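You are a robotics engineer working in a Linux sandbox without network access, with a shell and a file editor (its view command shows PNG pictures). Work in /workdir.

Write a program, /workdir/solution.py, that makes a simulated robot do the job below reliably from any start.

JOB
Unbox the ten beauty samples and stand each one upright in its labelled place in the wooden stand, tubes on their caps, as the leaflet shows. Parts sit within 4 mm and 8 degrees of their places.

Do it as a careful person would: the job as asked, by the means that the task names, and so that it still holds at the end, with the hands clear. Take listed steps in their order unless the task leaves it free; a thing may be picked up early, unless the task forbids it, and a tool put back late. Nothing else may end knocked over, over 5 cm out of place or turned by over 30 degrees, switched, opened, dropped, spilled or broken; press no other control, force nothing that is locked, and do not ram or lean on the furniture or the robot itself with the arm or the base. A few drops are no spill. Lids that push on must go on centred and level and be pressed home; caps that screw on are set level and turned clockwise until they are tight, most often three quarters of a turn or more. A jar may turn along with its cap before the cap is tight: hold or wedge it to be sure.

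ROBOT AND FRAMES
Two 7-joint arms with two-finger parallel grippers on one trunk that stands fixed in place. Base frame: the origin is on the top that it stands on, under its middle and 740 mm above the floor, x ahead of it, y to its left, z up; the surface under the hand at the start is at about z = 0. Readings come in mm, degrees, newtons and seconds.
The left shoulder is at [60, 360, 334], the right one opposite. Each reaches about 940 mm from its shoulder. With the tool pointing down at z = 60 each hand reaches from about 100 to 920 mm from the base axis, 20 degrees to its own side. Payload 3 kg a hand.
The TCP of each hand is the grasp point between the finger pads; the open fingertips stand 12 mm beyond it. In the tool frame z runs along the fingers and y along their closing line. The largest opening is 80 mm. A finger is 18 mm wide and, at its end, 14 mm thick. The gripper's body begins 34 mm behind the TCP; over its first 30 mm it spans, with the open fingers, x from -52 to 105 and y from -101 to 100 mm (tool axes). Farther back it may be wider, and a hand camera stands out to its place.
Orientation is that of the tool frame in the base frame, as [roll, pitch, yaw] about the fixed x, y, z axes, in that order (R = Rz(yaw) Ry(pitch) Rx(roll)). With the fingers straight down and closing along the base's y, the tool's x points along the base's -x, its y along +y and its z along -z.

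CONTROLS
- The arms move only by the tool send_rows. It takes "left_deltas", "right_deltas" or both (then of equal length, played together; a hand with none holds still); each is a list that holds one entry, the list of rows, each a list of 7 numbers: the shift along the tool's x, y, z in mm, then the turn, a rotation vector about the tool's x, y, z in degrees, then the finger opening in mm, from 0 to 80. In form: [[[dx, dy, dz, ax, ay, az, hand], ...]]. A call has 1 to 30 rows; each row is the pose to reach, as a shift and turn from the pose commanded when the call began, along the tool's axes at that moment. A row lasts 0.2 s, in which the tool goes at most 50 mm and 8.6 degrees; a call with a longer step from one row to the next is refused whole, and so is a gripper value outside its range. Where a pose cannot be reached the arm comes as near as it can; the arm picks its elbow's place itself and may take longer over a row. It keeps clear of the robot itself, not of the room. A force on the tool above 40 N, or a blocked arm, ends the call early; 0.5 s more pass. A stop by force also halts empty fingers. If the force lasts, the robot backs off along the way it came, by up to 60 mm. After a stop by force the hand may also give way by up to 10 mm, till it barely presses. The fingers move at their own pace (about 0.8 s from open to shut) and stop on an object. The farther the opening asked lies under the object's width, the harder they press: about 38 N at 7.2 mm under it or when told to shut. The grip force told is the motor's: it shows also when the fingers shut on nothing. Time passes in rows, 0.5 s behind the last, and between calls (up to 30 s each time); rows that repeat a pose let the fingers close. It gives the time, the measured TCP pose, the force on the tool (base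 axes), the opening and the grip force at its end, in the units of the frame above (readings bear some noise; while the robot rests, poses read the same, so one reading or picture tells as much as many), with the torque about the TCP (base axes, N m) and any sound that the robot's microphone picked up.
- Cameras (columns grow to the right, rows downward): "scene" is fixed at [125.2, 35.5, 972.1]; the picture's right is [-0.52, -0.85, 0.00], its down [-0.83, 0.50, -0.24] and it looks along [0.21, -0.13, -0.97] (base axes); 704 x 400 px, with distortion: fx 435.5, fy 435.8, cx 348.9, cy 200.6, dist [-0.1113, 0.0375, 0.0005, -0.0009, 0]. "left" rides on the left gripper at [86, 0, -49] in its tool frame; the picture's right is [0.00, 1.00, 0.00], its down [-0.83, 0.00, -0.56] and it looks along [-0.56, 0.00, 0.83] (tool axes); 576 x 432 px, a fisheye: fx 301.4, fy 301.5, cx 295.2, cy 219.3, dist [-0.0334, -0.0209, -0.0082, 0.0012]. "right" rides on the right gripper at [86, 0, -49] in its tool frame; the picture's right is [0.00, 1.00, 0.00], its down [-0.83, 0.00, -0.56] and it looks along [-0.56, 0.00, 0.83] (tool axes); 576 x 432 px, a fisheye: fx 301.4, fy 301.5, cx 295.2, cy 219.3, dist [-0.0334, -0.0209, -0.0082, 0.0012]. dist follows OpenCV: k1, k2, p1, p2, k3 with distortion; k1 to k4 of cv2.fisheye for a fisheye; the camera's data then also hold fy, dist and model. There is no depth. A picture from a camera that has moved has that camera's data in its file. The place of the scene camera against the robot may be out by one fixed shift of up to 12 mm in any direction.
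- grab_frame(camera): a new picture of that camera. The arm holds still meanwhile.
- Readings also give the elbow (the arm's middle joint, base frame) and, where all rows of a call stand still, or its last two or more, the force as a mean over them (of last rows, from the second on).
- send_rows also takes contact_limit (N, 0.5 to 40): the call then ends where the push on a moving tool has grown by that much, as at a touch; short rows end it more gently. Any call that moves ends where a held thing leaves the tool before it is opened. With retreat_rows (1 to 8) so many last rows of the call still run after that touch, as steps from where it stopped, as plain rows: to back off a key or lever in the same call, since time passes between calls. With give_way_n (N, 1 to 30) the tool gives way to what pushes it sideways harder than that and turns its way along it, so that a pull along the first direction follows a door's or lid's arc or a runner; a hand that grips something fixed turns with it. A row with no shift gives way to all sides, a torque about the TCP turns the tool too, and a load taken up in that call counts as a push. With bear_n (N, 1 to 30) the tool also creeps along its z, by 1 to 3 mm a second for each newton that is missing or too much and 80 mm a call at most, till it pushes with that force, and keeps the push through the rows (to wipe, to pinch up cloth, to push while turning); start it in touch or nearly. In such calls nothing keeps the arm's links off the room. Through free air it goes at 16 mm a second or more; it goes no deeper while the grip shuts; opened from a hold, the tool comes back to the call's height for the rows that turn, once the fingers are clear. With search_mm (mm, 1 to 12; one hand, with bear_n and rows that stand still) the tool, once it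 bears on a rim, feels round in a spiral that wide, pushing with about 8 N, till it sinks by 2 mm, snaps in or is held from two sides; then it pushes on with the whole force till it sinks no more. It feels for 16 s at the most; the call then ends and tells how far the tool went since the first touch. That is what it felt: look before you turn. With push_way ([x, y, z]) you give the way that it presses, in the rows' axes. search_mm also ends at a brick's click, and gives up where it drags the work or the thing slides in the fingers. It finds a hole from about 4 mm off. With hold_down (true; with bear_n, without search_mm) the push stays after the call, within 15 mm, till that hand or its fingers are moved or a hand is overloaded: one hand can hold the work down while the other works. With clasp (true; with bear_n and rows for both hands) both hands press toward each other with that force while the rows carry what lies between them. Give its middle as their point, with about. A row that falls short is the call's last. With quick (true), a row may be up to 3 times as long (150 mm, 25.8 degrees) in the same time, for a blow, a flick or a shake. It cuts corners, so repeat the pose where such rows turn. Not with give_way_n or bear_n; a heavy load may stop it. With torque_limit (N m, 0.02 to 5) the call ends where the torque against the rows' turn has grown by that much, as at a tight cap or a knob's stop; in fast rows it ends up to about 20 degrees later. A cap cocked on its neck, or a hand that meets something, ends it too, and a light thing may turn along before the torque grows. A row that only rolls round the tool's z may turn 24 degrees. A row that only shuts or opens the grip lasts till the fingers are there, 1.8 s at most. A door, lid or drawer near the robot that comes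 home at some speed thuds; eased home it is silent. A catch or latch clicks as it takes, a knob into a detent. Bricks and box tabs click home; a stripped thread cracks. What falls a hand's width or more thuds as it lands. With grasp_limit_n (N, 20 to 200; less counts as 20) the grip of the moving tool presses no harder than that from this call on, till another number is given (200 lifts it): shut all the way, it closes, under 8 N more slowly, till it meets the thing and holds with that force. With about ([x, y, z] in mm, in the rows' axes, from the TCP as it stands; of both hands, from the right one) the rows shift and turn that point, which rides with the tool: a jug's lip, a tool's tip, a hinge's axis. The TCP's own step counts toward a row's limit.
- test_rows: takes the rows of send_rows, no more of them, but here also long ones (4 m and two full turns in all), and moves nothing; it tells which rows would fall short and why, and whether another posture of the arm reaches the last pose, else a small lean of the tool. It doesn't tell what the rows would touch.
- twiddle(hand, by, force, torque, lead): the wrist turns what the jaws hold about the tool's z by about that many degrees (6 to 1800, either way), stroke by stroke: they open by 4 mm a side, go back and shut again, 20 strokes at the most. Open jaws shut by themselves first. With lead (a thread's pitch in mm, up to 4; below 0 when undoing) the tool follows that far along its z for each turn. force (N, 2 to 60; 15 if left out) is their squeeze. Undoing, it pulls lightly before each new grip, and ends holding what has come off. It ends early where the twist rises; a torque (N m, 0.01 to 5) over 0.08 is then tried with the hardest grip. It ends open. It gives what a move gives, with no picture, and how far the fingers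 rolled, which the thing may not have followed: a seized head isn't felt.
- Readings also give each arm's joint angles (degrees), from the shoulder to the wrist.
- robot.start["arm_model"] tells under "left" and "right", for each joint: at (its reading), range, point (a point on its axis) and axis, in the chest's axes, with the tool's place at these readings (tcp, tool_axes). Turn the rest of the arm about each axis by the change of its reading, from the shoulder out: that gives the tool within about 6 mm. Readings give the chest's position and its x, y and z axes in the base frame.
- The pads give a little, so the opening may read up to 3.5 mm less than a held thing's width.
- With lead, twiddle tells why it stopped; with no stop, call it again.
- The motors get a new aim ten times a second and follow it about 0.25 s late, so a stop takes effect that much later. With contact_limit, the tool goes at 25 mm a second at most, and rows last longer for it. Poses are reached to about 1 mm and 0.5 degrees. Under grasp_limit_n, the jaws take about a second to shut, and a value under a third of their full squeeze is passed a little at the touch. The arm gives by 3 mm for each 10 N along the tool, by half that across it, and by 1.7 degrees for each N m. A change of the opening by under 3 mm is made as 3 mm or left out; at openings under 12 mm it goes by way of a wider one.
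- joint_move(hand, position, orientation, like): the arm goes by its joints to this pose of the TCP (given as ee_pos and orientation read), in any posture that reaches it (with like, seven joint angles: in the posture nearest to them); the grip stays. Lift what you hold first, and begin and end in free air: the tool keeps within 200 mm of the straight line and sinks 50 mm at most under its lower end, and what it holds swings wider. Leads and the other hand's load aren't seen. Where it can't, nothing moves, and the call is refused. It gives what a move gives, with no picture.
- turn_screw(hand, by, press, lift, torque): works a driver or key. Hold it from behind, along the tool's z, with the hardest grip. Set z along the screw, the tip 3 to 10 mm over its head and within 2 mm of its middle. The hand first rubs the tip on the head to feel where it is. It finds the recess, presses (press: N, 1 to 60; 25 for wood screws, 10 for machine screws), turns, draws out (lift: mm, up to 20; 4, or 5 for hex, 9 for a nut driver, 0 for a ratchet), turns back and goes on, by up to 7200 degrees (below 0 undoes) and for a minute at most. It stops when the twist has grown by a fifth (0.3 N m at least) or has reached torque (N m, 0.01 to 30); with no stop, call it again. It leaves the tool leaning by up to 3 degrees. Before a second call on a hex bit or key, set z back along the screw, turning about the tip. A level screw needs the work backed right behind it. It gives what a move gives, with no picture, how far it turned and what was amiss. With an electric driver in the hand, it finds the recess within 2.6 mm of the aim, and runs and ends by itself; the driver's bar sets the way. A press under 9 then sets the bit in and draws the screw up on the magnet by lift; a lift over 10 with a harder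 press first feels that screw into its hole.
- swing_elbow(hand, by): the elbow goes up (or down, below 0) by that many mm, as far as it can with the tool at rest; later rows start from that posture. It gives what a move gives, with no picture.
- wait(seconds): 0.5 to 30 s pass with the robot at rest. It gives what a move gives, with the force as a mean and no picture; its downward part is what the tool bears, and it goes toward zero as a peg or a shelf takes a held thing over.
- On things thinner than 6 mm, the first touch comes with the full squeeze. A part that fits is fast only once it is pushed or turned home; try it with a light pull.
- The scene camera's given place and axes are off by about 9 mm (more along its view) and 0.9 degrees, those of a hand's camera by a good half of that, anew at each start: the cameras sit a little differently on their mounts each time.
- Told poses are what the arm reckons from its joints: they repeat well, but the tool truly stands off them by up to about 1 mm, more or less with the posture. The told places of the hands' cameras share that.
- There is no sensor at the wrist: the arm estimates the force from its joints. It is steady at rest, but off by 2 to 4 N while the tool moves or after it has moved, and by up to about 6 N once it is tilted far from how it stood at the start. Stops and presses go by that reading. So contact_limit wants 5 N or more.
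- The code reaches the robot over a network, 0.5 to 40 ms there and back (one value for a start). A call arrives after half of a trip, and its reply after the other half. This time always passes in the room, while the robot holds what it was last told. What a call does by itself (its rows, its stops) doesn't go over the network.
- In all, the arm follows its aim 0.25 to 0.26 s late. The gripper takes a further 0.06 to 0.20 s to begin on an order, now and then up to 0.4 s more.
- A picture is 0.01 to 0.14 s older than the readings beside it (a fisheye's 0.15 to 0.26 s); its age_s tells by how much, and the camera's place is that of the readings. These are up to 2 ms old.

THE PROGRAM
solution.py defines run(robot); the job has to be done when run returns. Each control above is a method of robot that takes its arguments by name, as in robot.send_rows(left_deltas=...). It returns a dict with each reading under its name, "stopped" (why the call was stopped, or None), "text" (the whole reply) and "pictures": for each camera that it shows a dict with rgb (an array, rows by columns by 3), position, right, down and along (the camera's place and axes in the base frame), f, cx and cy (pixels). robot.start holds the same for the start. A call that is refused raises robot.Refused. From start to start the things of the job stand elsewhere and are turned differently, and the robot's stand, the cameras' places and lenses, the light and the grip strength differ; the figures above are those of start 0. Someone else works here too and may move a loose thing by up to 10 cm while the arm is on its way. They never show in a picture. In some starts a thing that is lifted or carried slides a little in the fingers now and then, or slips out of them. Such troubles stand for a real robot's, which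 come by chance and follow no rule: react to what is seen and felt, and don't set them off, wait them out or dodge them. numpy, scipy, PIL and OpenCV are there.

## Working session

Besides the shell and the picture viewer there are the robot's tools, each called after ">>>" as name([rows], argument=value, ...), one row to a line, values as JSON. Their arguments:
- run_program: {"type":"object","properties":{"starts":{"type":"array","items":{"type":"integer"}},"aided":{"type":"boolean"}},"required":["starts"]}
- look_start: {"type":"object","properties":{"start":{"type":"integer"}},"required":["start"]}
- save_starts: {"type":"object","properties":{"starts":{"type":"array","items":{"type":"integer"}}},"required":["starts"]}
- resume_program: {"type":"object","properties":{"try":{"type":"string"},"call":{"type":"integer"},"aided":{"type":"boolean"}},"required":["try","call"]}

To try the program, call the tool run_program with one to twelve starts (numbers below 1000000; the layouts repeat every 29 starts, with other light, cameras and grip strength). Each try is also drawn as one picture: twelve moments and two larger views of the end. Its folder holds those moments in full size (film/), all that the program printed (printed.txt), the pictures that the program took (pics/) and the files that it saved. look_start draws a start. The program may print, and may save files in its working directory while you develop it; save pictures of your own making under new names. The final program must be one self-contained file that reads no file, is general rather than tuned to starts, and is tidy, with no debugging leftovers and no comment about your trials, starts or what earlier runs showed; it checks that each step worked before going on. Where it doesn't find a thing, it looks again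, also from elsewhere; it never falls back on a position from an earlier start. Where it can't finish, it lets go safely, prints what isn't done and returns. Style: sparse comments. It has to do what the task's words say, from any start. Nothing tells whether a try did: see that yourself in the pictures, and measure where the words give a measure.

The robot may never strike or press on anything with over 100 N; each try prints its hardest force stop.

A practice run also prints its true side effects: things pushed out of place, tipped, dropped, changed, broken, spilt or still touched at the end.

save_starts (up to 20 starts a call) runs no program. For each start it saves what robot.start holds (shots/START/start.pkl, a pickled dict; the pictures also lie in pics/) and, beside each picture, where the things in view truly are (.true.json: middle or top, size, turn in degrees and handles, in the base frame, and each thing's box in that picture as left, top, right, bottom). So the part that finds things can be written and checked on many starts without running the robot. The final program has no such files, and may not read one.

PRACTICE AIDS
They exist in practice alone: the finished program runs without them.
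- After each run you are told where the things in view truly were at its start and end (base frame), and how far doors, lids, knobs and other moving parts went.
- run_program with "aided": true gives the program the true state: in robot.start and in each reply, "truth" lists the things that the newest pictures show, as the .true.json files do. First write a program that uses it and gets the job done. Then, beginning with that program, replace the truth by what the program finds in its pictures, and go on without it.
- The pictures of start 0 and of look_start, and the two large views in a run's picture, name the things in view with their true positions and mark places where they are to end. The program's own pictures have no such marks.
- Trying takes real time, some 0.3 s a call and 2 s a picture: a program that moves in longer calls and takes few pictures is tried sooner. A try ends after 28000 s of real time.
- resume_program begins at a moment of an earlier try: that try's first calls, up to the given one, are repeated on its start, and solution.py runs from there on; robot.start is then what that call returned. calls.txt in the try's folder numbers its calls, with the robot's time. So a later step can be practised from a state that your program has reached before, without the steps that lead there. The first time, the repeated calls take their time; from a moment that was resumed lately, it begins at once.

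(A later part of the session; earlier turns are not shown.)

View /workdir/v/m.png

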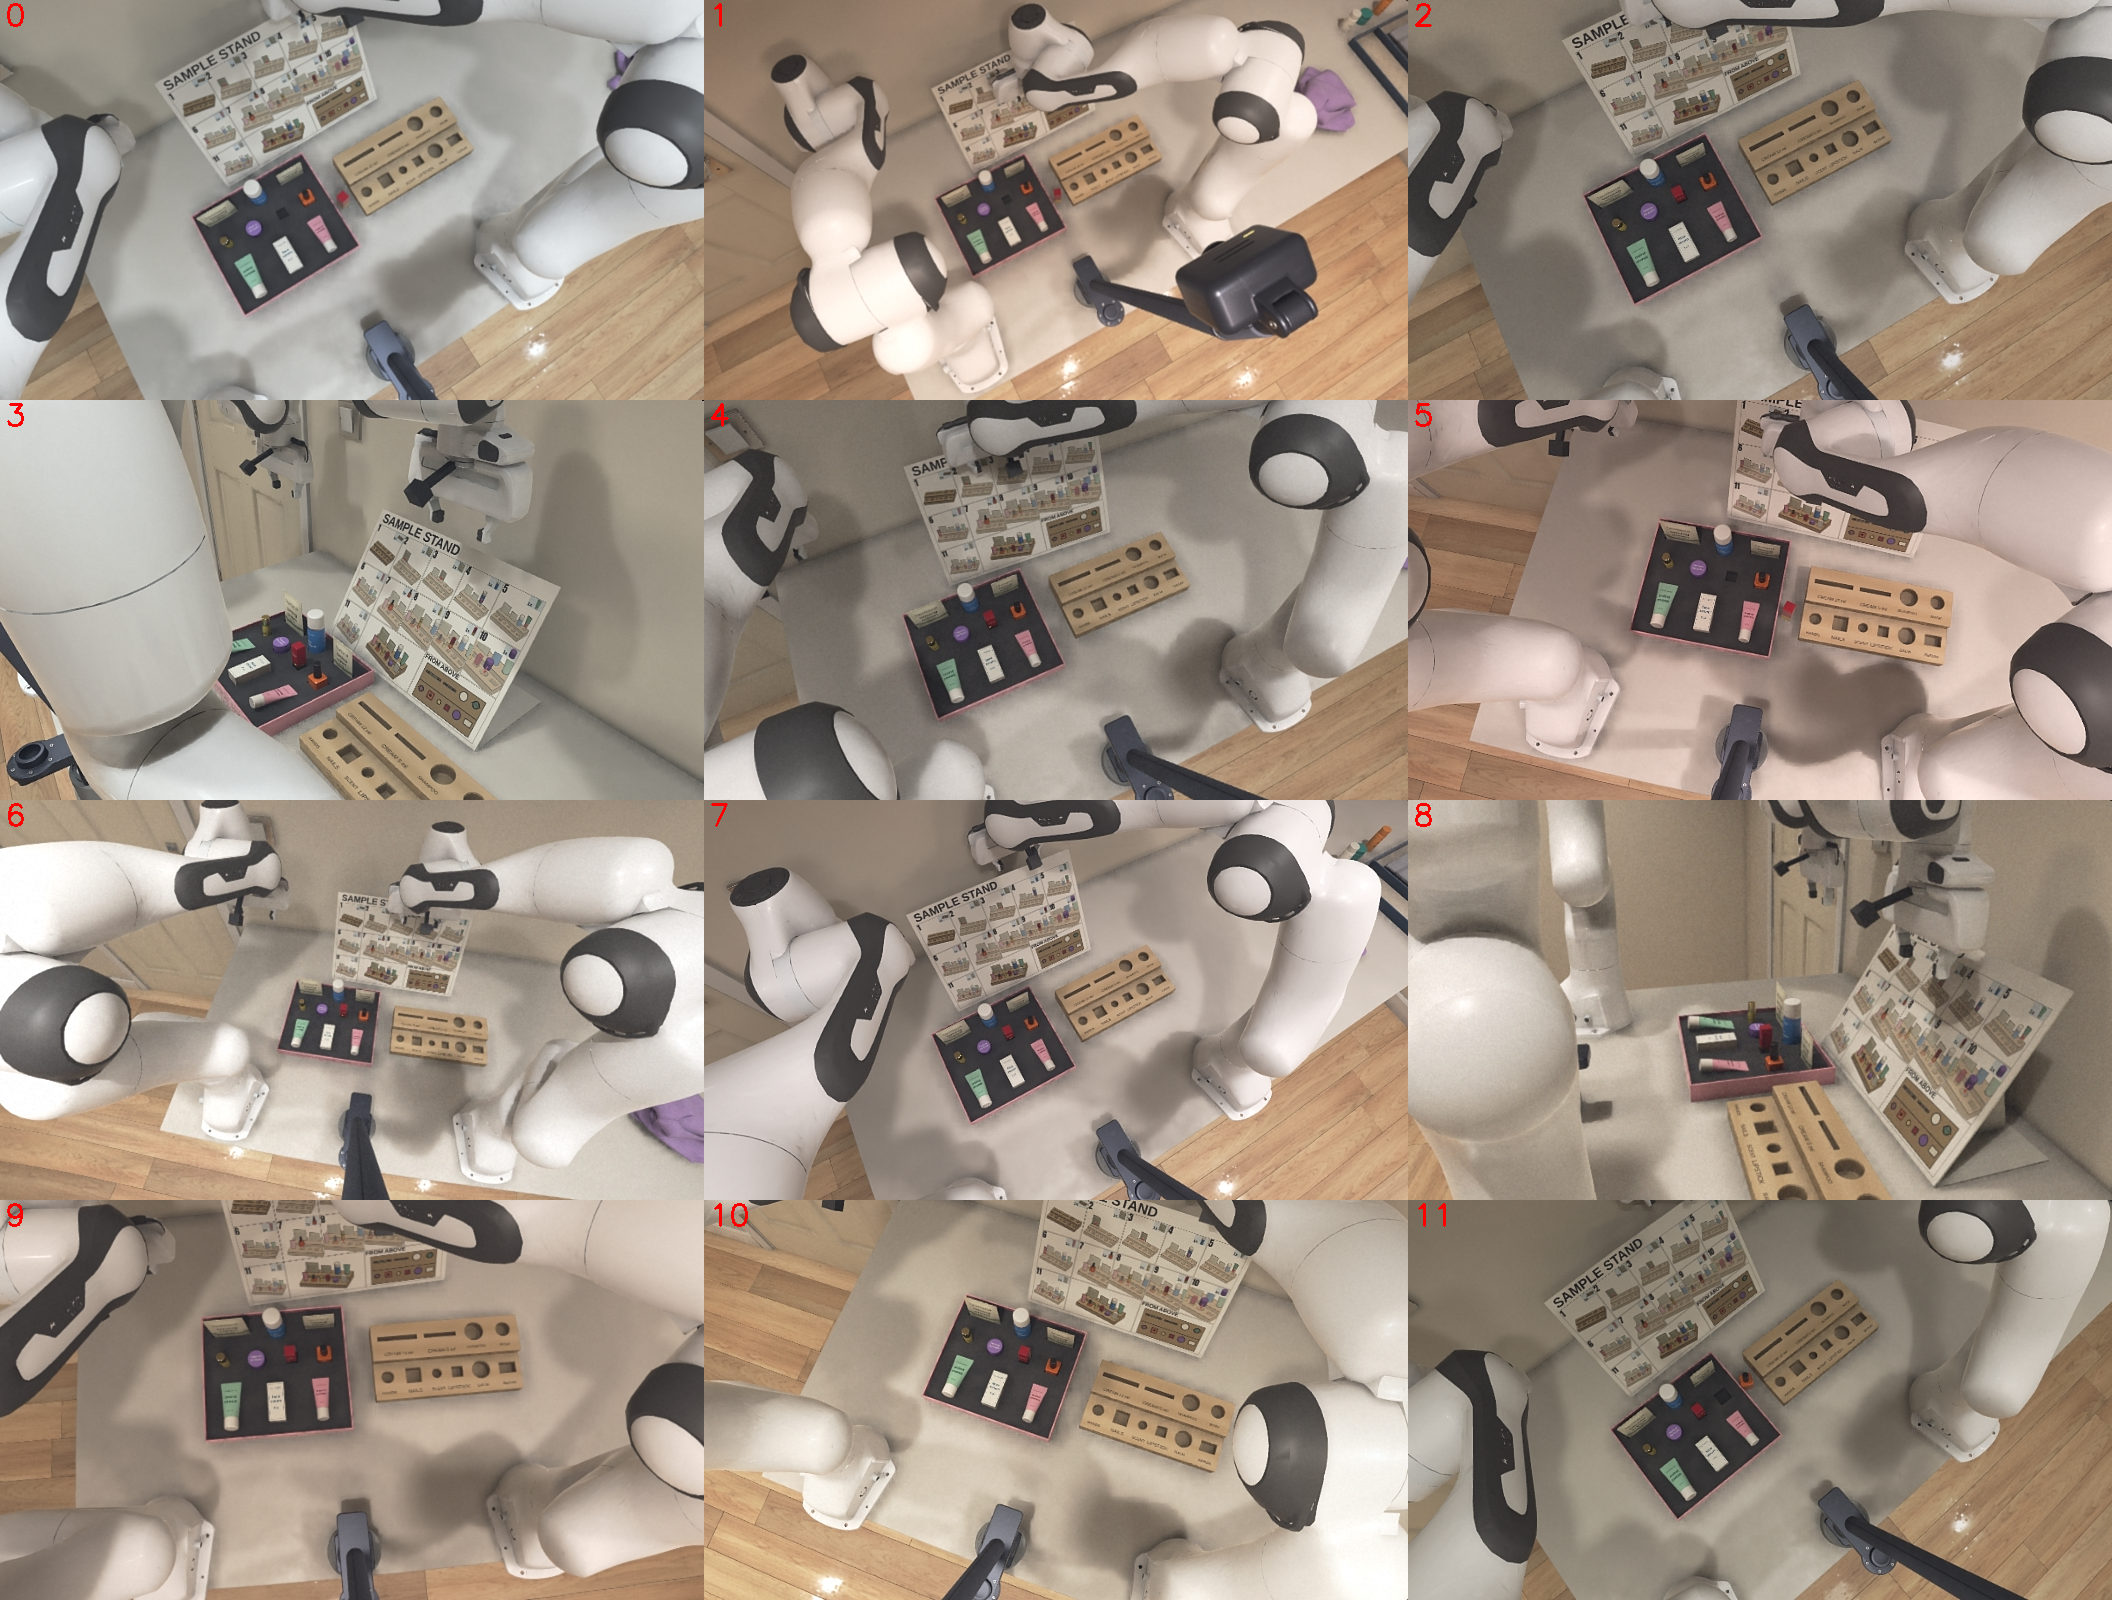

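View /workdir/v/a.png

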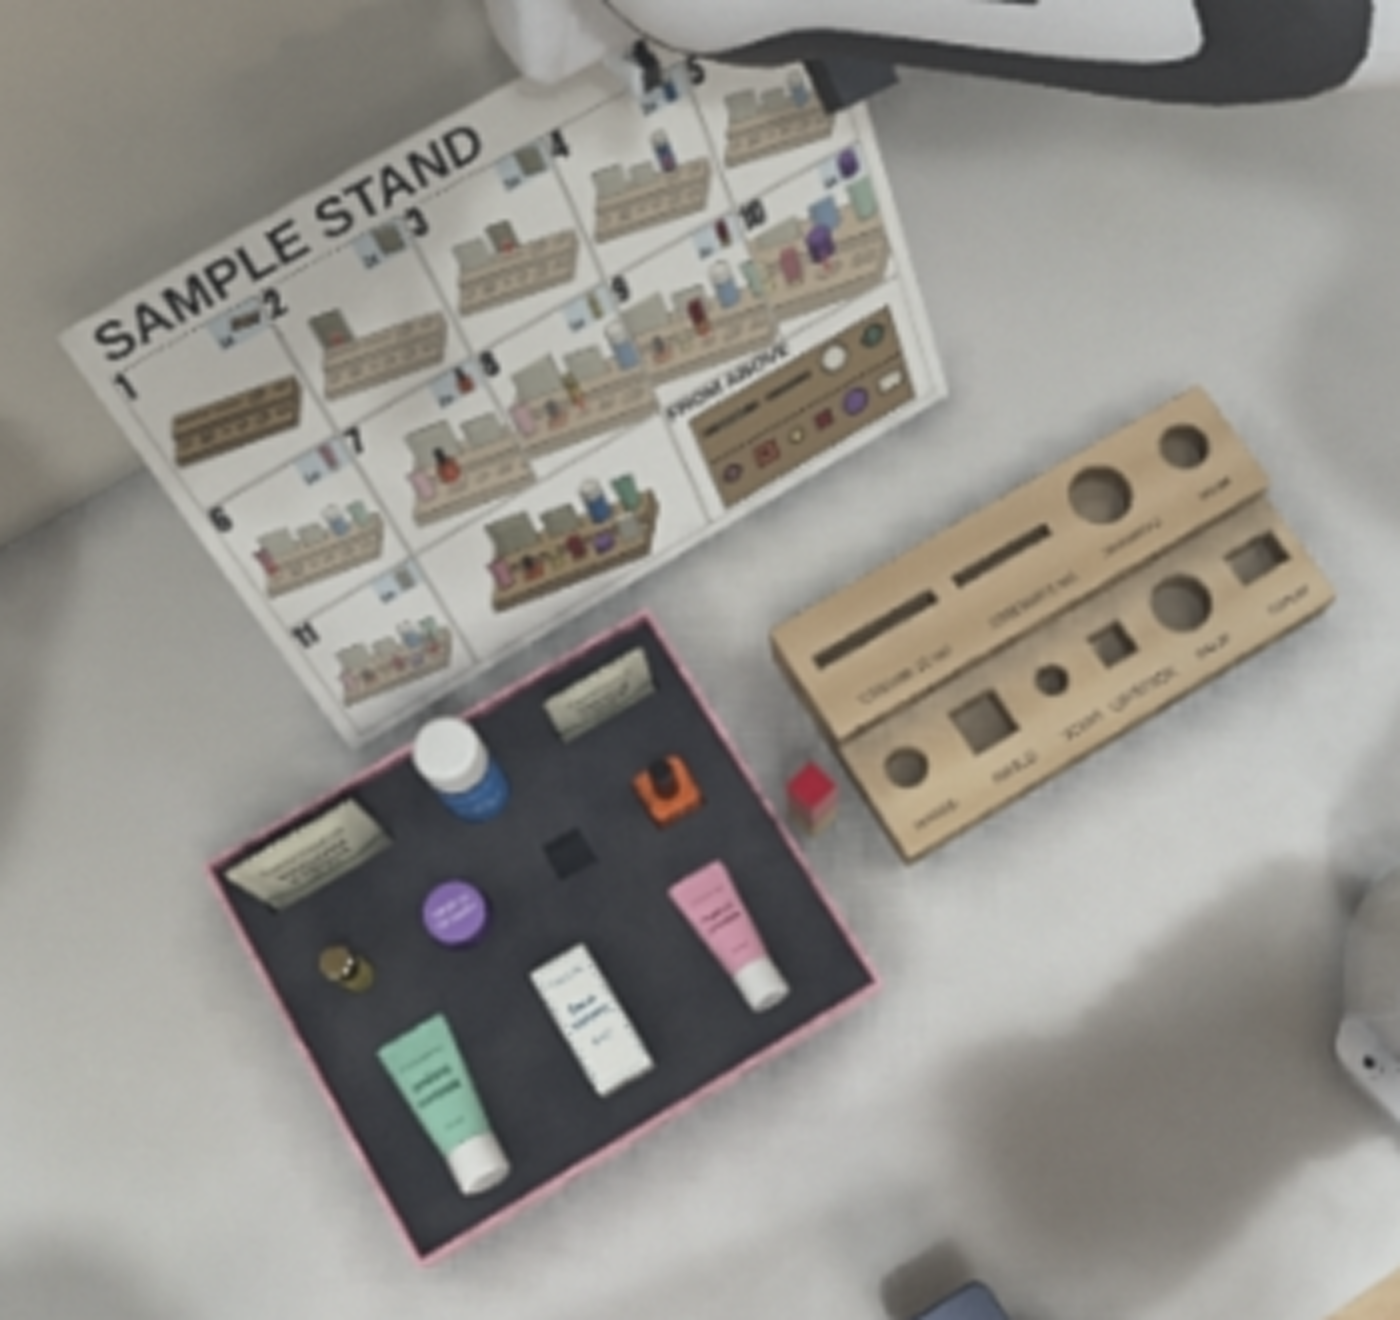

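```bash
cd /workdir; python3 -c "
import json,pickle,numpy as np
ref=None
for s in range(0,40):
    T={}
    for c in ('left','right','scene'):
        d=json.load(open(f'shots/{s}/pics/000_{c}.true.json'))
        for t in d['things']: T[t['name']]=t
    st=pickle.load(open(f'shots/{s}/start.pkl','rb'))
    b=np.array(T['open july box']['centre'])
    rel={k:(np.array(v['centre'])-b*[1,1,0],v['yaw']) for k,v in T.items()}
    if s==2 or ref is None: 
        d=json.load(open(f'shots/2/pics/000_scene.true.json')); TT={t['name']:t for t in d['things']}; bb=np.array(TT['open july box']['centre'])
        ref={k:(np.array(v['centre'])-bb*[1,1,0],v['yaw']) for k,v in TT.items()}
    odd=[(k,rel[k][0].tolist(),rel[k][1],T[k]['tilt']) for k in rel if k in ref and 'leaflet' not in k and (np.abs(rel[k][0]-ref[k][0]).max()>1.5 or abs(rel[k][1]-ref[k][1])>1)]
    print(s,len(T),b[:2],T['open july box']['yaw'],'leaf',rel['sample stand leaflet'][0][:2],rel['sample stand leaflet'][1],odd, 'L',st['left_ee_pos'],'R',st['right_ee_pos'],st['chest position'],[k for k in T if k not in ref])
"
python3 -c "
import pickle
for s in range(40):
    st=pickle.load(open(f'/workdir/shots/{s}/start.pkl','rb'))
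    p=st['pictures']['scene'];q=st['pictures']['right'];l=st['pictures']['left']
    print(s,p['position'],p['f'],p['rgb'].shape,p['model'],'|',q['f'],q['rgb'].shape,q['model'],q['cx'],q['cy'],(q['position']-st['right_ee_pos']).round(1),q['along'].round(3),l['f'],l['model'],st['right_orientation'])
"
```

```text
0 13 [356.  75.] -90.0 leaf [ 254. -164.] -89.0 [('square lipstick', [-21.0, -165.0, 35.0], -166.0, 0)] L [513.0, 270.9, 335.2] R [574.8, -201.8, 357.1] [0.3, 0.1, 333.9] []
1 13 [306. 125.] -90.0 leaf [ 254. -195.] -88.0 [('square lipstick', [-34.0, -165.0, 35.0], -21.0, 0)] L [554.6, 363.9, 322.2] R [478.1, -82.8, 270.3] [0.1, -0.2, 334.0] []
2 13 [356. 125.] -90.0 leaf [ 256. -191.] -90.0 [] L [533.7, 366.9, 265.3] R [555.9, -66.1, 345.3] [-0.2, 0.0, 334.0] []
3 13 [356.  75.] -90.0 leaf [ 244. -172.] -90.0 [] L [565.4, 363.3, 264.7] R [549.8, -180.3, 353.8] [0.1, 0.0, 334.0] []
4 13 [356. 175.] -90.0 leaf [ 251. -193.] -93.0 [] L [504.3, 443.6, 333.6] R [598.8, 9.1, 276.6] [0.0, -0.1, 334.1] []
5 13 [306. 125.] -90.0 leaf [ 256. -208.] -92.0 [('square lipstick', [-27.0, -165.0, 35.0], 73.0, 0)] L [494.9, 377.7, 250.8] R [483.4, -44.3, 253.8] [-0.2, -0.1, 334.1] []
6 13 [306. 125.] -90.0 leaf [ 262. -180.] -91.0 [] L [435.4, 339.3, 330.7] R [535.5, -99.9, 270.3] [0.0, -0.0, 333.9] []
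7 13 [356. 125.] -90.0 leaf [ 256. -154.] -91.0 [] L [474.2, 285.0, 343.4] R [677.7, -109.4, 286.6] [0.1, -0.0, 334.0] []
8 13 [356. 125.] -90.0 leaf [ 253. -209.] -89.0 [] L [574.6, 348.7, 266.0] R [550.4, -142.2, 268.0] [0.1, -0.1, 334.0] []
9 13 [356. 125.] -90.0 leaf [ 263. -154.] -87.0 [] L [460.8, 316.2, 306.9] R [555.0, -75.5, 293.8] [-0.0, 0.1, 334.0] []
10 13 [356. 125.] -90.0 leaf [ 265. -197.] -90.0 [] L [520.6, 424.3, 296.4] R [665.8, -158.6, 334.4] [0.1, -0.1, 334.1] []
11 12 [356. 125.] -90.0 leaf [ 271. -139.] -88.0 [('square polish bottle', [22.0, -163.0, 34.0], -112.0, 0)] L [484.6, 366.4, 349.3] R [676.3, -116.9, 335.4] [-0.1, -0.2, 333.8] []
12 13 [356. 125.] -90.0 leaf [ 263. -161.] -93.0 [] L [450.3, 290.5, 358.2] R [473.0, -105.5, 259.9] [-0.1, -0.0, 333.9] []
13 13 [306. 125.] -90.0 leaf [ 258. -202.] -88.0 [('square lipstick', [-47.0, -159.0, 35.0], -155.0, 0)] L [544.1, 417.6, 269.5] R [553.1, -25.9, 275.6] [0.1, -0.0, 334.0] []
14 13 [306. 175.] -90.0 leaf [ 262. -242.] -91.0 [('square polish bottle', [-23.0, -167.0, 34.0], 122.0, 0)] L [497.5, 451.3, 307.0] R [483.4, -39.5, 271.5] [-0.1, 0.1, 334.0] []
15 13 [306.  25.] -90.0 leaf [ 264. -286.] -87.0 [('square lipstick', [-4.0, -162.0, 35.0], 75.0, 0)] L [618.7, 200.8, 255.2] R [478.2, -251.8, 331.6] [-0.1, 0.1, 334.0] []
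16 13 [356. 125.] -90.0 leaf [ 252. -127.] -88.0 [('square polish bottle', [-48.0, -165.0, 34.0], -40.0, 0)] L [508.9, 438.6, 336.4] R [554.6, -145.3, 289.5] [-0.1, 0.0, 333.9] []
17 13 [306. 125.] -90.0 leaf [ 259. -235.] -85.0 [] L [580.8, 373.4, 279.0] R [478.4, -78.2, 266.0] [-0.2, 0.0, 334.1] []
18 13 [356. 225.] -90.0 leaf [ 263. -183.] -92.0 [] L [390.4, 535.8, 334.8] R [655.1, -20.3, 335.8] [-0.0, -0.0, 334.0] []
19 12 [306.  75.] -90.0 leaf [ 261. -149.] -95.0 [] L [504.4, 314.9, 251.5] R [639.5, -158.4, 360.6] [0.1, -0.1, 334.1] []
20 13 [356. 174.] -102.0 leaf [ 274. -148.] -91.0 [('large taming cream sachet', [106.0, 65.0, 54.0], -102.0, 0), ('small taming cream sachet', [68.0, -111.0, 44.0], -102.0, 0), ('dry shampoo can', [84.0, -26.0, 57.0], -102.0, 0), ('mint mask tube', [-41.0, 101.0, 33.0], -102.0, 99), ('mini hand cream tube', [-79.0, -73.0, 32.0], -102.0, 99), ('square polish bottle', [-30.0, -161.0, 34.0], -113.0, 0), ('scent vial', [34.0, 152.0, 32.0], -142.0, 0), ('square lipstick', [20.0, -40.0, 39.0], -102.0, 0), ('lip balm pot', [34.0, 29.0, 23.0], -102.0, 0), ('serum carton', [-61.0, 13.0, 34.0], -102.0, 90), ('open july box', [0.0, 0.0, 17.0], -102.0, 0)] L [429.3, 421.0, 340.7] R [655.9, -64.8, 300.3] [0.1, 0.0, 334.1] []
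21 13 [356. 125.] -90.0 leaf [ 260. -185.] -95.0 [] L [454.5, 327.1, 324.5] R [666.4, -96.2, 295.2] [0.0, -0.1, 333.8] []
22 13 [306.  75.] -90.0 leaf [ 271. -147.] -90.0 [] L [560.5, 309.0, 342.4] R [540.1, -147.1, 267.9] [0.1, -0.0, 334.0] []
23 13 [356. 125.] -90.0 leaf [ 260. -214.] -92.0 [] L [601.5, 356.3, 258.3] R [580.0, -56.8, 337.3] [0.1, -0.2, 334.1] []
24 13 [356. 225.] -90.0 leaf [ 264. -206.] -93.0 [] L [481.3, 468.7, 296.3] R [644.7, 62.5, 278.2] [0.1, 0.1, 333.9] []
0 [125.2  35.5 972.1] 435.5 (400, 704, 3) radial | 301.4 (432, 576, 3) fisheye 295.2 219.3 [-86.4   0.6  49.2] [ 0.559  0.    -0.829] 301.4 fisheye [-180.0, -0.1, 179.9]
1 [ -97.   163.7 1338.4] 484.6 (400, 704, 3) radial | 301.4 (432, 576, 3) fisheye 295.2 219.3 [-86.    0.7  49.1] [ 0.562 -0.    -0.827] 301.4 fisheye [180.0, 0.0, -179.9]
2 [111.5  82.  993.3] 470.3 (400, 704, 3) radial | 301.4 (432, 576, 3) fisheye 295.2 219.3 [-86.5  -0.9  49. ] [ 0.563 -0.    -0.826] 301.4 fisheye [-179.9, 0.0, -179.9]
3 [  10.  -617.3  627.5] 484.6 (400, 704, 3) radial | 301.4 (432, 576, 3) fisheye 295.2 219.3 [-85.2  -0.1  49.4] [ 0.562 -0.001 -0.827] 301.4 fisheye [180.0, 0.0, -180.0]
4 [  1.3 168.8 940.6] 437.9 (400, 704, 3) radial | 301.4 (432, 576, 3) fisheye 295.2 219.3 [-85.8  -0.6  48.8] [ 0.562  0.    -0.827] 301.4 fisheye [-180.0, 0.0, 180.0]
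5 [ 23.9 -33.2 987.5] 482.8 (400, 704, 3) radial | 301.4 (432, 576, 3) fisheye 295.2 219.3 [-85.5   0.6  48.9] [ 0.563  0.    -0.827] 301.4 fisheye [180.0, 0.0, 180.0]
6 [-83.3  12.5 873.9] 300.0 (400, 704, 3) radial | 301.4 (432, 576, 3) fisheye 295.2 219.3 [-86.6   0.2  48.9] [ 0.562  0.001 -0.827] 301.4 fisheye [-180.0, 0.0, 180.0]
7 [ 61.9 112.3 927.4] 363.2 (400, 704, 3) radial | 301.4 (432, 576, 3) fisheye 295.2 219.3 [-85.7   0.2  49.1] [ 0.562 -0.001 -0.827] 301.4 fisheye [-180.0, 0.0, -180.0]
8 [ 178.2 -716.8  459. ] 484.6 (400, 704, 3) radial | 301.4 (432, 576, 3) fisheye 295.2 219.3 [-86.6  -0.3  48.7] [ 0.563  0.001 -0.827] 301.4 fisheye [180.0, 0.0, -180.0]
9 [107.1   1.2 955.7] 479.1 (400, 704, 3) radial | 301.4 (432, 576, 3) fisheye 295.2 219.3 [-85.6   0.2  48.9] [ 0.562  0.001 -0.827] 301.4 fisheye [-180.0, 0.0, -180.0]
10 [ 80.9 -71.4 991.1] 467.6 (400, 704, 3) radial | 301.4 (432, 576, 3) fisheye 295.2 219.3 [-86.3  -0.4  49.1] [ 0.562 -0.002 -0.827] 301.4 fisheye [-180.0, 0.0, 180.0]
11 [122.4 124.1 987.1] 437.1 (400, 704, 3) radial | 301.4 (432, 576, 3) fisheye 295.2 219.3 [-86.6   0.7  48.8] [ 0.563  0.001 -0.826] 301.4 fisheye [-180.0, 0.0, -180.0]
12 [ 52.1 602.7 672.5] 437.3 (400, 704, 3) radial | 301.4 (432, 576, 3) fisheye 295.2 219.3 [-85.1   0.   49.1] [ 0.562 -0.    -0.827] 301.4 fisheye [180.0, 0.0, -179.9]
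13 [ 118.7 -720.   404.8] 484.6 (400, 704, 3) radial | 301.4 (432, 576, 3) fisheye 295.2 219.3 [-86.8   0.1  49. ] [ 0.563 -0.001 -0.827] 301.4 fisheye [-179.9, 0.0, -180.0]
14 [-235.6   77.3 1306.3] 484.6 (400, 704, 3) radial | 301.4 (432, 576, 3) fisheye 295.2 219.3 [-85.1   0.4  48.8] [ 0.562 -0.    -0.827] 301.4 fisheye [180.0, 0.0, 180.0]
15 [ -11.8 -659.1  790.6] 484.6 (400, 704, 3) radial | 301.4 (432, 576, 3) fisheye 295.2 219.3 [-86.7  -0.2  49.2] [ 0.562 -0.    -0.827] 301.4 fisheye [180.0, 0.0, 180.0]
16 [  93.5  111.2 1016. ] 478.5 (400, 704, 3) radial | 301.4 (432, 576, 3) fisheye 295.2 219.3 [-86.   -0.7  49.2] [ 0.561  0.001 -0.828] 301.4 fisheye [-180.0, 0.0, 180.0]
17 [ 211.1 -797.5  357.4] 484.6 (400, 704, 3) radial | 301.4 (432, 576, 3) fisheye 295.2 219.3 [-86.2   0.1  49.3] [ 0.56  -0.002 -0.829] 301.4 fisheye [-179.9, -0.1, 180.0]
18 [ 76.3 307.6 982.5] 423.4 (400, 704, 3) radial | 301.4 (432, 576, 3) fisheye 295.2 219.3 [-85.7   0.4  49.2] [ 0.562  0.001 -0.827] 301.4 fisheye [180.0, 0.0, -180.0]
19 [ 23.2 653.6 656.7] 484.6 (400, 704, 3) radial | 301.4 (432, 576, 3) fisheye 295.2 219.3 [-85.5   0.3  48.8] [ 0.564 -0.002 -0.826] 301.4 fisheye [179.9, 0.1, 180.0]
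20 [148.  115.6 986.9] 416.0 (400, 704, 3) radial | 301.4 (432, 576, 3) fisheye 295.2 219.3 [-86.7   0.1  49. ] [ 0.561  0.002 -0.828] 301.4 fisheye [-180.0, -0.1, -180.0]
21 [144.7 125.5 957. ] 400.0 (400, 704, 3) radial | 301.4 (432, 576, 3) fisheye 295.2 219.3 [-86.8  -0.2  48.7] [ 0.564 -0.001 -0.826] 301.4 fisheye [-180.0, 0.0, 180.0]
22 [  17.5  -14.3 1014.6] 467.2 (400, 704, 3) radial | 301.4 (432, 576, 3) fisheye 295.2 219.3 [-86.8  -0.4  49. ] [ 0.562 -0.001 -0.827] 301.4 fisheye [180.0, 0.0, -180.0]
23 [ 105.1  122.2 1004.7] 435.4 (400, 704, 3) radial | 301.4 (432, 576, 3) fisheye 295.2 219.3 [-86.3   0.8  49.3] [ 0.562  0.001 -0.827] 301.4 fisheye [180.0, 0.0, -180.0]
24 [117.8 659.3 795.4] 484.6 (400, 704, 3) radial | 301.4 (432, 576, 3) fisheye 295.2 219.3 [-85.7  -1.1  48.9] [ 0.563  0.001 -0.827] 301.4 fisheye [-180.0, 0.0, -179.9]
25 [  94.1 -212.5  993.2] 366.4 (400, 704, 3) radial | 301.4 (432, 576, 3) fisheye 295.2 219.3 [-86.2  -0.9  49.2] [ 0.562 -0.    -0.827] 301.4 fisheye [-180.0, 0.1, -179.9]
26 [ -80.1  -77.2 1272.7] 484.6 (400, 704, 3) radial | 301.4 (432, 576, 3) fisheye 295.2 219.3 [-85.3   0.   49.1] [ 0.562 -0.    -0.827] 301.4 fisheye [180.0, 0.0, -180.0]
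27 [ 66.9 128.3 983.5] 450.6 (400, 704, 3) radial | 301.4 (432, 576, 3) fisheye 295.2 219.3 [-86.3  -0.7  48.8] [ 0.562  0.001 -0.827] 301.4 fisheye [180.0, 0.0, 180.0]
28 [ 63.6 296.3 986.5] 457.3 (400, 704, 3) radial | 301.4 (432, 576, 3) fisheye 295.2 219.3 [-86.4  -0.8  49. ] [ 0.561  0.001 -0.828] 301.4 fisheye [-180.0, 0.0, 180.0]
29 [ 35.8 604.5 653.4] 463.0 (400, 704, 3) radial | 301.4 (432, 576, 3) fisheye 295.2 219.3 [-86.5  -1.   49. ] [ 0.562  0.001 -0.827] 301.4 fisheye [-180.0, 0.0, 180.0]
30 [-18.2 740.2 740.1] 484.6 (400, 704, 3) radial | 301.4 (432, 576, 3) fisheye 295.2 219.3 [-86.1  -1.   48.9] [ 0.563  0.002 -0.827] 301.4 fisheye [-180.0, 0.0, -179.9]
31 [  29.1 -125.3  955.5] 412.3 (400, 704, 3) radial | 301.4 (432, 576, 3) fisheye 295.2 219.3 [-84.9  -0.1  49.2] [ 0.562  0.    -0.828] 301.4 fisheye [-180.0, -0.1, 180.0]
32 [-21.   90.5 998.7] 484.6 (400, 704, 3) radial | 301.4 (432, 576, 3) fisheye 295.2 219.3 [-85.7   0.7  49.1] [ 0.563  0.002 -0.826] 301.4 fisheye [179.9, 0.0, 180.0]
33 [ 68.8 117.8 983.6] 458.2 (400, 704, 3) radial | 301.4 (432, 576, 3) fisheye 295.2 219.3 [-86.1   0.4  49.1] [ 0.562  0.001 -0.827] 301.4 fisheye [-180.0, 0.0, -180.0]
34 [  64.4  128.7 1014.2] 466.7 (400, 704, 3) radial | 301.4 (432, 576, 3) fisheye 295.2 219.3 [-85.7   0.7  49.2] [ 0.563  0.    -0.827] 301.4 fisheye [180.0, 0.0, 180.0]
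35 [-41.9  24.5 986.8] 421.0 (400, 704, 3) radial | 301.4 (432, 576, 3) fisheye 295.2 219.3 [-85.7  -0.8  49.1] [ 0.562  0.001 -0.827] 301.4 fisheye [180.0, 0.0, -179.9]
36 [ -25.8 1172.4  432.4] 484.6 (400, 704, 3) radial | 301.4 (432, 576, 3) fisheye 295.2 219.3 [-85.5  -0.4  48.9] [ 0.563  0.002 -0.826] 301.4 fisheye [180.0, 0.1, -180.0]
37 [  33.9 -121.7  940.1] 425.4 (400, 704, 3) radial | 301.4 (432, 576, 3) fisheye 295.2 219.3 [-85.6  -0.2  49.2] [ 0.562 -0.    -0.827] 301.4 fisheye [180.0, 0.0, -180.0]
38 [ 13.3  41.9 949.9] 484.6 (400, 704, 3) radial | 301.4 (432, 576, 3) fisheye 295.2 219.3 [-85.5   0.8  49. ] [ 0.563  0.    -0.826] 301.4 fisheye [-180.0, 0.1, 180.0]
39 [ 57.  217.9 921.1] 388.2 (400, 704, 3) radial | 301.4 (432, 576, 3) fisheye 295.2 219.3 [-86.2  -0.8  49.4] [ 0.562  0.001 -0.827] 301.4 fisheye [180.0, -0.1, -180.0]Traceback (most recent call last):
  File "<string>", line 10, in <module>
    b=np.array(T['open july box']['centre'])
               ~^^^^^^^^^^^^^^^^^
KeyError: 'open july box'
```

>>> look_start(start=3)

```text
t: 0.0
left_ee_pos: [565.4, 363.3, 264.7]
left_orientation: [179.9, 0.1, 179.9]
left_force: [0.0, 0.0, 0.0]
left_moment: [0.0, 0.0, 0.0]
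left_opening: 80.1
left_grip_force: 0.1
left_joint angles: [-0.5, -2.5, 0.2, 132.2, -0.1, 50.2, -0.4]
left_elbow: [127.9, 359.9, 652.9]
right_ee_pos: [549.8, -180.3, 353.8]
right_orientation: [180.0, 0.0, -180.0]
right_force: [0.0, 0.0, 0.0]
right_moment: [0.0, 0.0, 0.0]
right_opening: 80.1
right_grip_force: 0.0
right_joint angles: [15.0, -5.4, 5.0, 121.5, 0.5, 63.9, 19.7]
right_elbow: [109.1, -339.9, 655.9]
chest position: [0.1, 0.0, 334.0]
chest axes: [[1.0, 0.0004, 0.0], [-0.0004, 1.0, 0.0], [0.0, 0.0, 1.0]]
pictures: runs/003_start3/pics/000_scene.png, runs/003_start3/pics/000_right.png, runs/003_start3/pics/000_left.png
```

View /workdir/runs/003_start3/pics/000_scene.png

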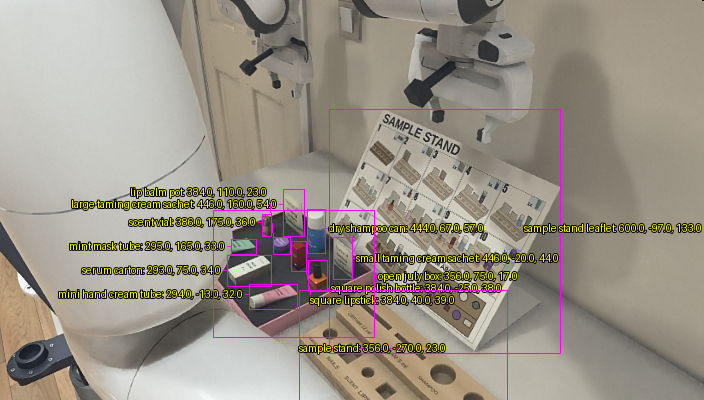

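```bash
cd /workdir; python3 -c "
import json,pickle,numpy as np
d=json.load(open(f'shots/2/pics/000_scene.true.json')); TT={t['name']:t for t in d['things']}; bb=np.array(TT['open july box']['centre'])
ref={k:(np.array(v['centre'])-bb*[1,1,0],v['yaw']) for k,v in TT.items()}
for s in range(20,40):
    T={}
    for c in ('left','right','scene'):
        d=json.load(open(f'shots/{s}/pics/000_{c}.true.json'))
        for t in d['things']: T[t['name']]=t
    st=pickle.load(open(f'shots/{s}/start.pkl','rb'))
    if 'open july box' not in T: print(s,{k:(v['centre'],v['yaw']) for k,v in T.items()}); continue
    b=np.array(T['open july box']['centre']); a=np.radians(T['open july box']['yaw']+90); R=np.array([[np.cos(a),np.sin(a),0],[-np.sin(a),np.cos(a),0],[0,0,1]])
    rel={k:((R@(np.array(v['centre'])-b*[1,1,0])).round(),v['yaw']-np.degrees(a)) for k,v in T.items()}
    odd=[(k,rel[k][0].tolist(),float(rel[k][1]),T[k]['tilt']) for k in rel if k in ref and 'leaflet' not in k and (np.abs(rel[k][0]-ref[k][0]).max()>1.5 or abs(rel[k][1]-ref[k][1])>1)]
    print(s,len(T),b[:2],T['open july box']['yaw'],'leaf',T['sample stand leaflet']['centre'][:2],T['sample stand leaflet']['yaw'],odd,[k for k in T if k not in ref])
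"
python3 -c "
import pickle,cv2,numpy as np
ims=[]
for s in range(12,30):
    d=pickle.load(open(f'shots/{s}/start.pkl','rb'))
    im=d['pictures']['scene']['rgb'][:,:,::-1].copy()
    cv2.putText(im,str(s),(5,25),0,1,(0,0,255),2)
    ims.append(cv2.resize(im,None,fx=.8,fy=.8,interpolation=cv2.INTER_AREA))
cv2.imwrite('v/m.png',np.vstack([np.hstack(ims[i*3:i*3+3]) for i in range(6)]))
"
```

```text
20 13 [356. 174.] -102.0 leaf [630.0, 26.0] -91.0 [('square polish bottle', [4.0, -164.0, 34.0], -101.0, 0), ('scent vial', [2.0, 156.0, 32.0], -130.0, 0), ('sample stand', [72.0, -336.0, 23.0], -78.0, 0)] []
21 13 [356. 125.] -90.0 leaf [616.0, -60.0] -95.0 [] []
22 13 [306.  75.] -90.0 leaf [577.0, -72.0] -90.0 [] []
23 13 [356. 125.] -90.0 leaf [616.0, -89.0] -92.0 [] []
24 13 [356. 225.] -90.0 leaf [620.0, 19.0] -93.0 [] []
25 {'large taming cream sachet': ([396.0, 110.0, 54.0], -90.0), 'small taming cream sachet': ([396.0, -70.0, 44.0], -90.0), 'dry shampoo can': ([394.0, 17.0, 57.0], -90.0), 'mint mask tube': ([245.0, 115.0, 33.0], -90.0), 'mini hand cream tube': ([244.0, -63.0, 32.0], -90.0), 'square polish bottle': ([334.0, -75.0, 38.0], -90.0), 'scent vial': ([336.0, 125.0, 36.0], -90.0), 'square lipstick': ([322.0, -138.0, 35.0], -147.0), 'lip balm pot': ([334.0, 60.0, 23.0], -90.0), 'serum carton': ([243.0, 25.0, 34.0], -90.0), 'sample stand leaflet': ([574.0, -112.0, 133.0], -88.0), 'sample stand': ([306.0, -320.0, 23.0], -90.0)}
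26 13 [306. 225.] -90.0 leaf [557.0, 60.0] -92.0 [] []
27 13 [306. 175.] -90.0 leaf [568.0, 41.0] -87.0 [('scent vial', [45.0, 186.0, 8.0], 1.0, 90)] []
28 {'large taming cream sachet': ([396.0, 310.0, 54.0], -90.0), 'small taming cream sachet': ([396.0, 130.0, 44.0], -90.0), 'dry shampoo can': ([394.0, 217.0, 57.0], -90.0), 'mint mask tube': ([245.0, 315.0, 33.0], -90.0), 'mini hand cream tube': ([244.0, 137.0, 32.0], -90.0), 'square polish bottle': ([277.0, 59.0, 34.0], -85.0), 'scent vial': ([336.0, 325.0, 36.0], -90.0), 'square lipstick': ([354.0, 64.0, 35.0], 42.0), 'lip balm pot': ([334.0, 260.0, 23.0], -90.0), 'serum carton': ([244.0, 225.0, 34.0], -90.0), 'sample stand leaflet': ([573.0, 95.0, 133.0], -92.0), 'sample stand': ([306.0, -120.0, 23.0], -90.0)}
29 13 [356.  75.] -90.0 leaf [610.0, -89.0] -89.0 [('square lipstick', [-21.0, -165.0, 35.0], -166.0, 0)] []
30 13 [306. 125.] -90.0 leaf [560.0, -70.0] -88.0 [('square lipstick', [-34.0, -165.0, 35.0], -21.0, 0)] []
31 13 [356. 125.] -90.0 leaf [612.0, -66.0] -90.0 [] []
32 13 [356.  75.] -90.0 leaf [600.0, -97.0] -90.0 [] []
33 13 [356. 175.] -90.0 leaf [607.0, -18.0] -93.0 [] []
34 13 [306. 125.] -90.0 leaf [562.0, -83.0] -92.0 [('square lipstick', [-27.0, -165.0, 35.0], 73.0, 0)] []
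35 13 [306. 125.] -90.0 leaf [568.0, -55.0] -91.0 [] []
36 13 [356. 125.] -90.0 leaf [612.0, -29.0] -91.0 [] []
37 13 [356. 125.] -90.0 leaf [609.0, -84.0] -89.0 [] []
38 13 [356. 125.] -90.0 leaf [619.0, -29.0] -87.0 [] []
39 13 [356. 125.] -90.0 leaf [621.0, -72.0] -90.0 [] []
```

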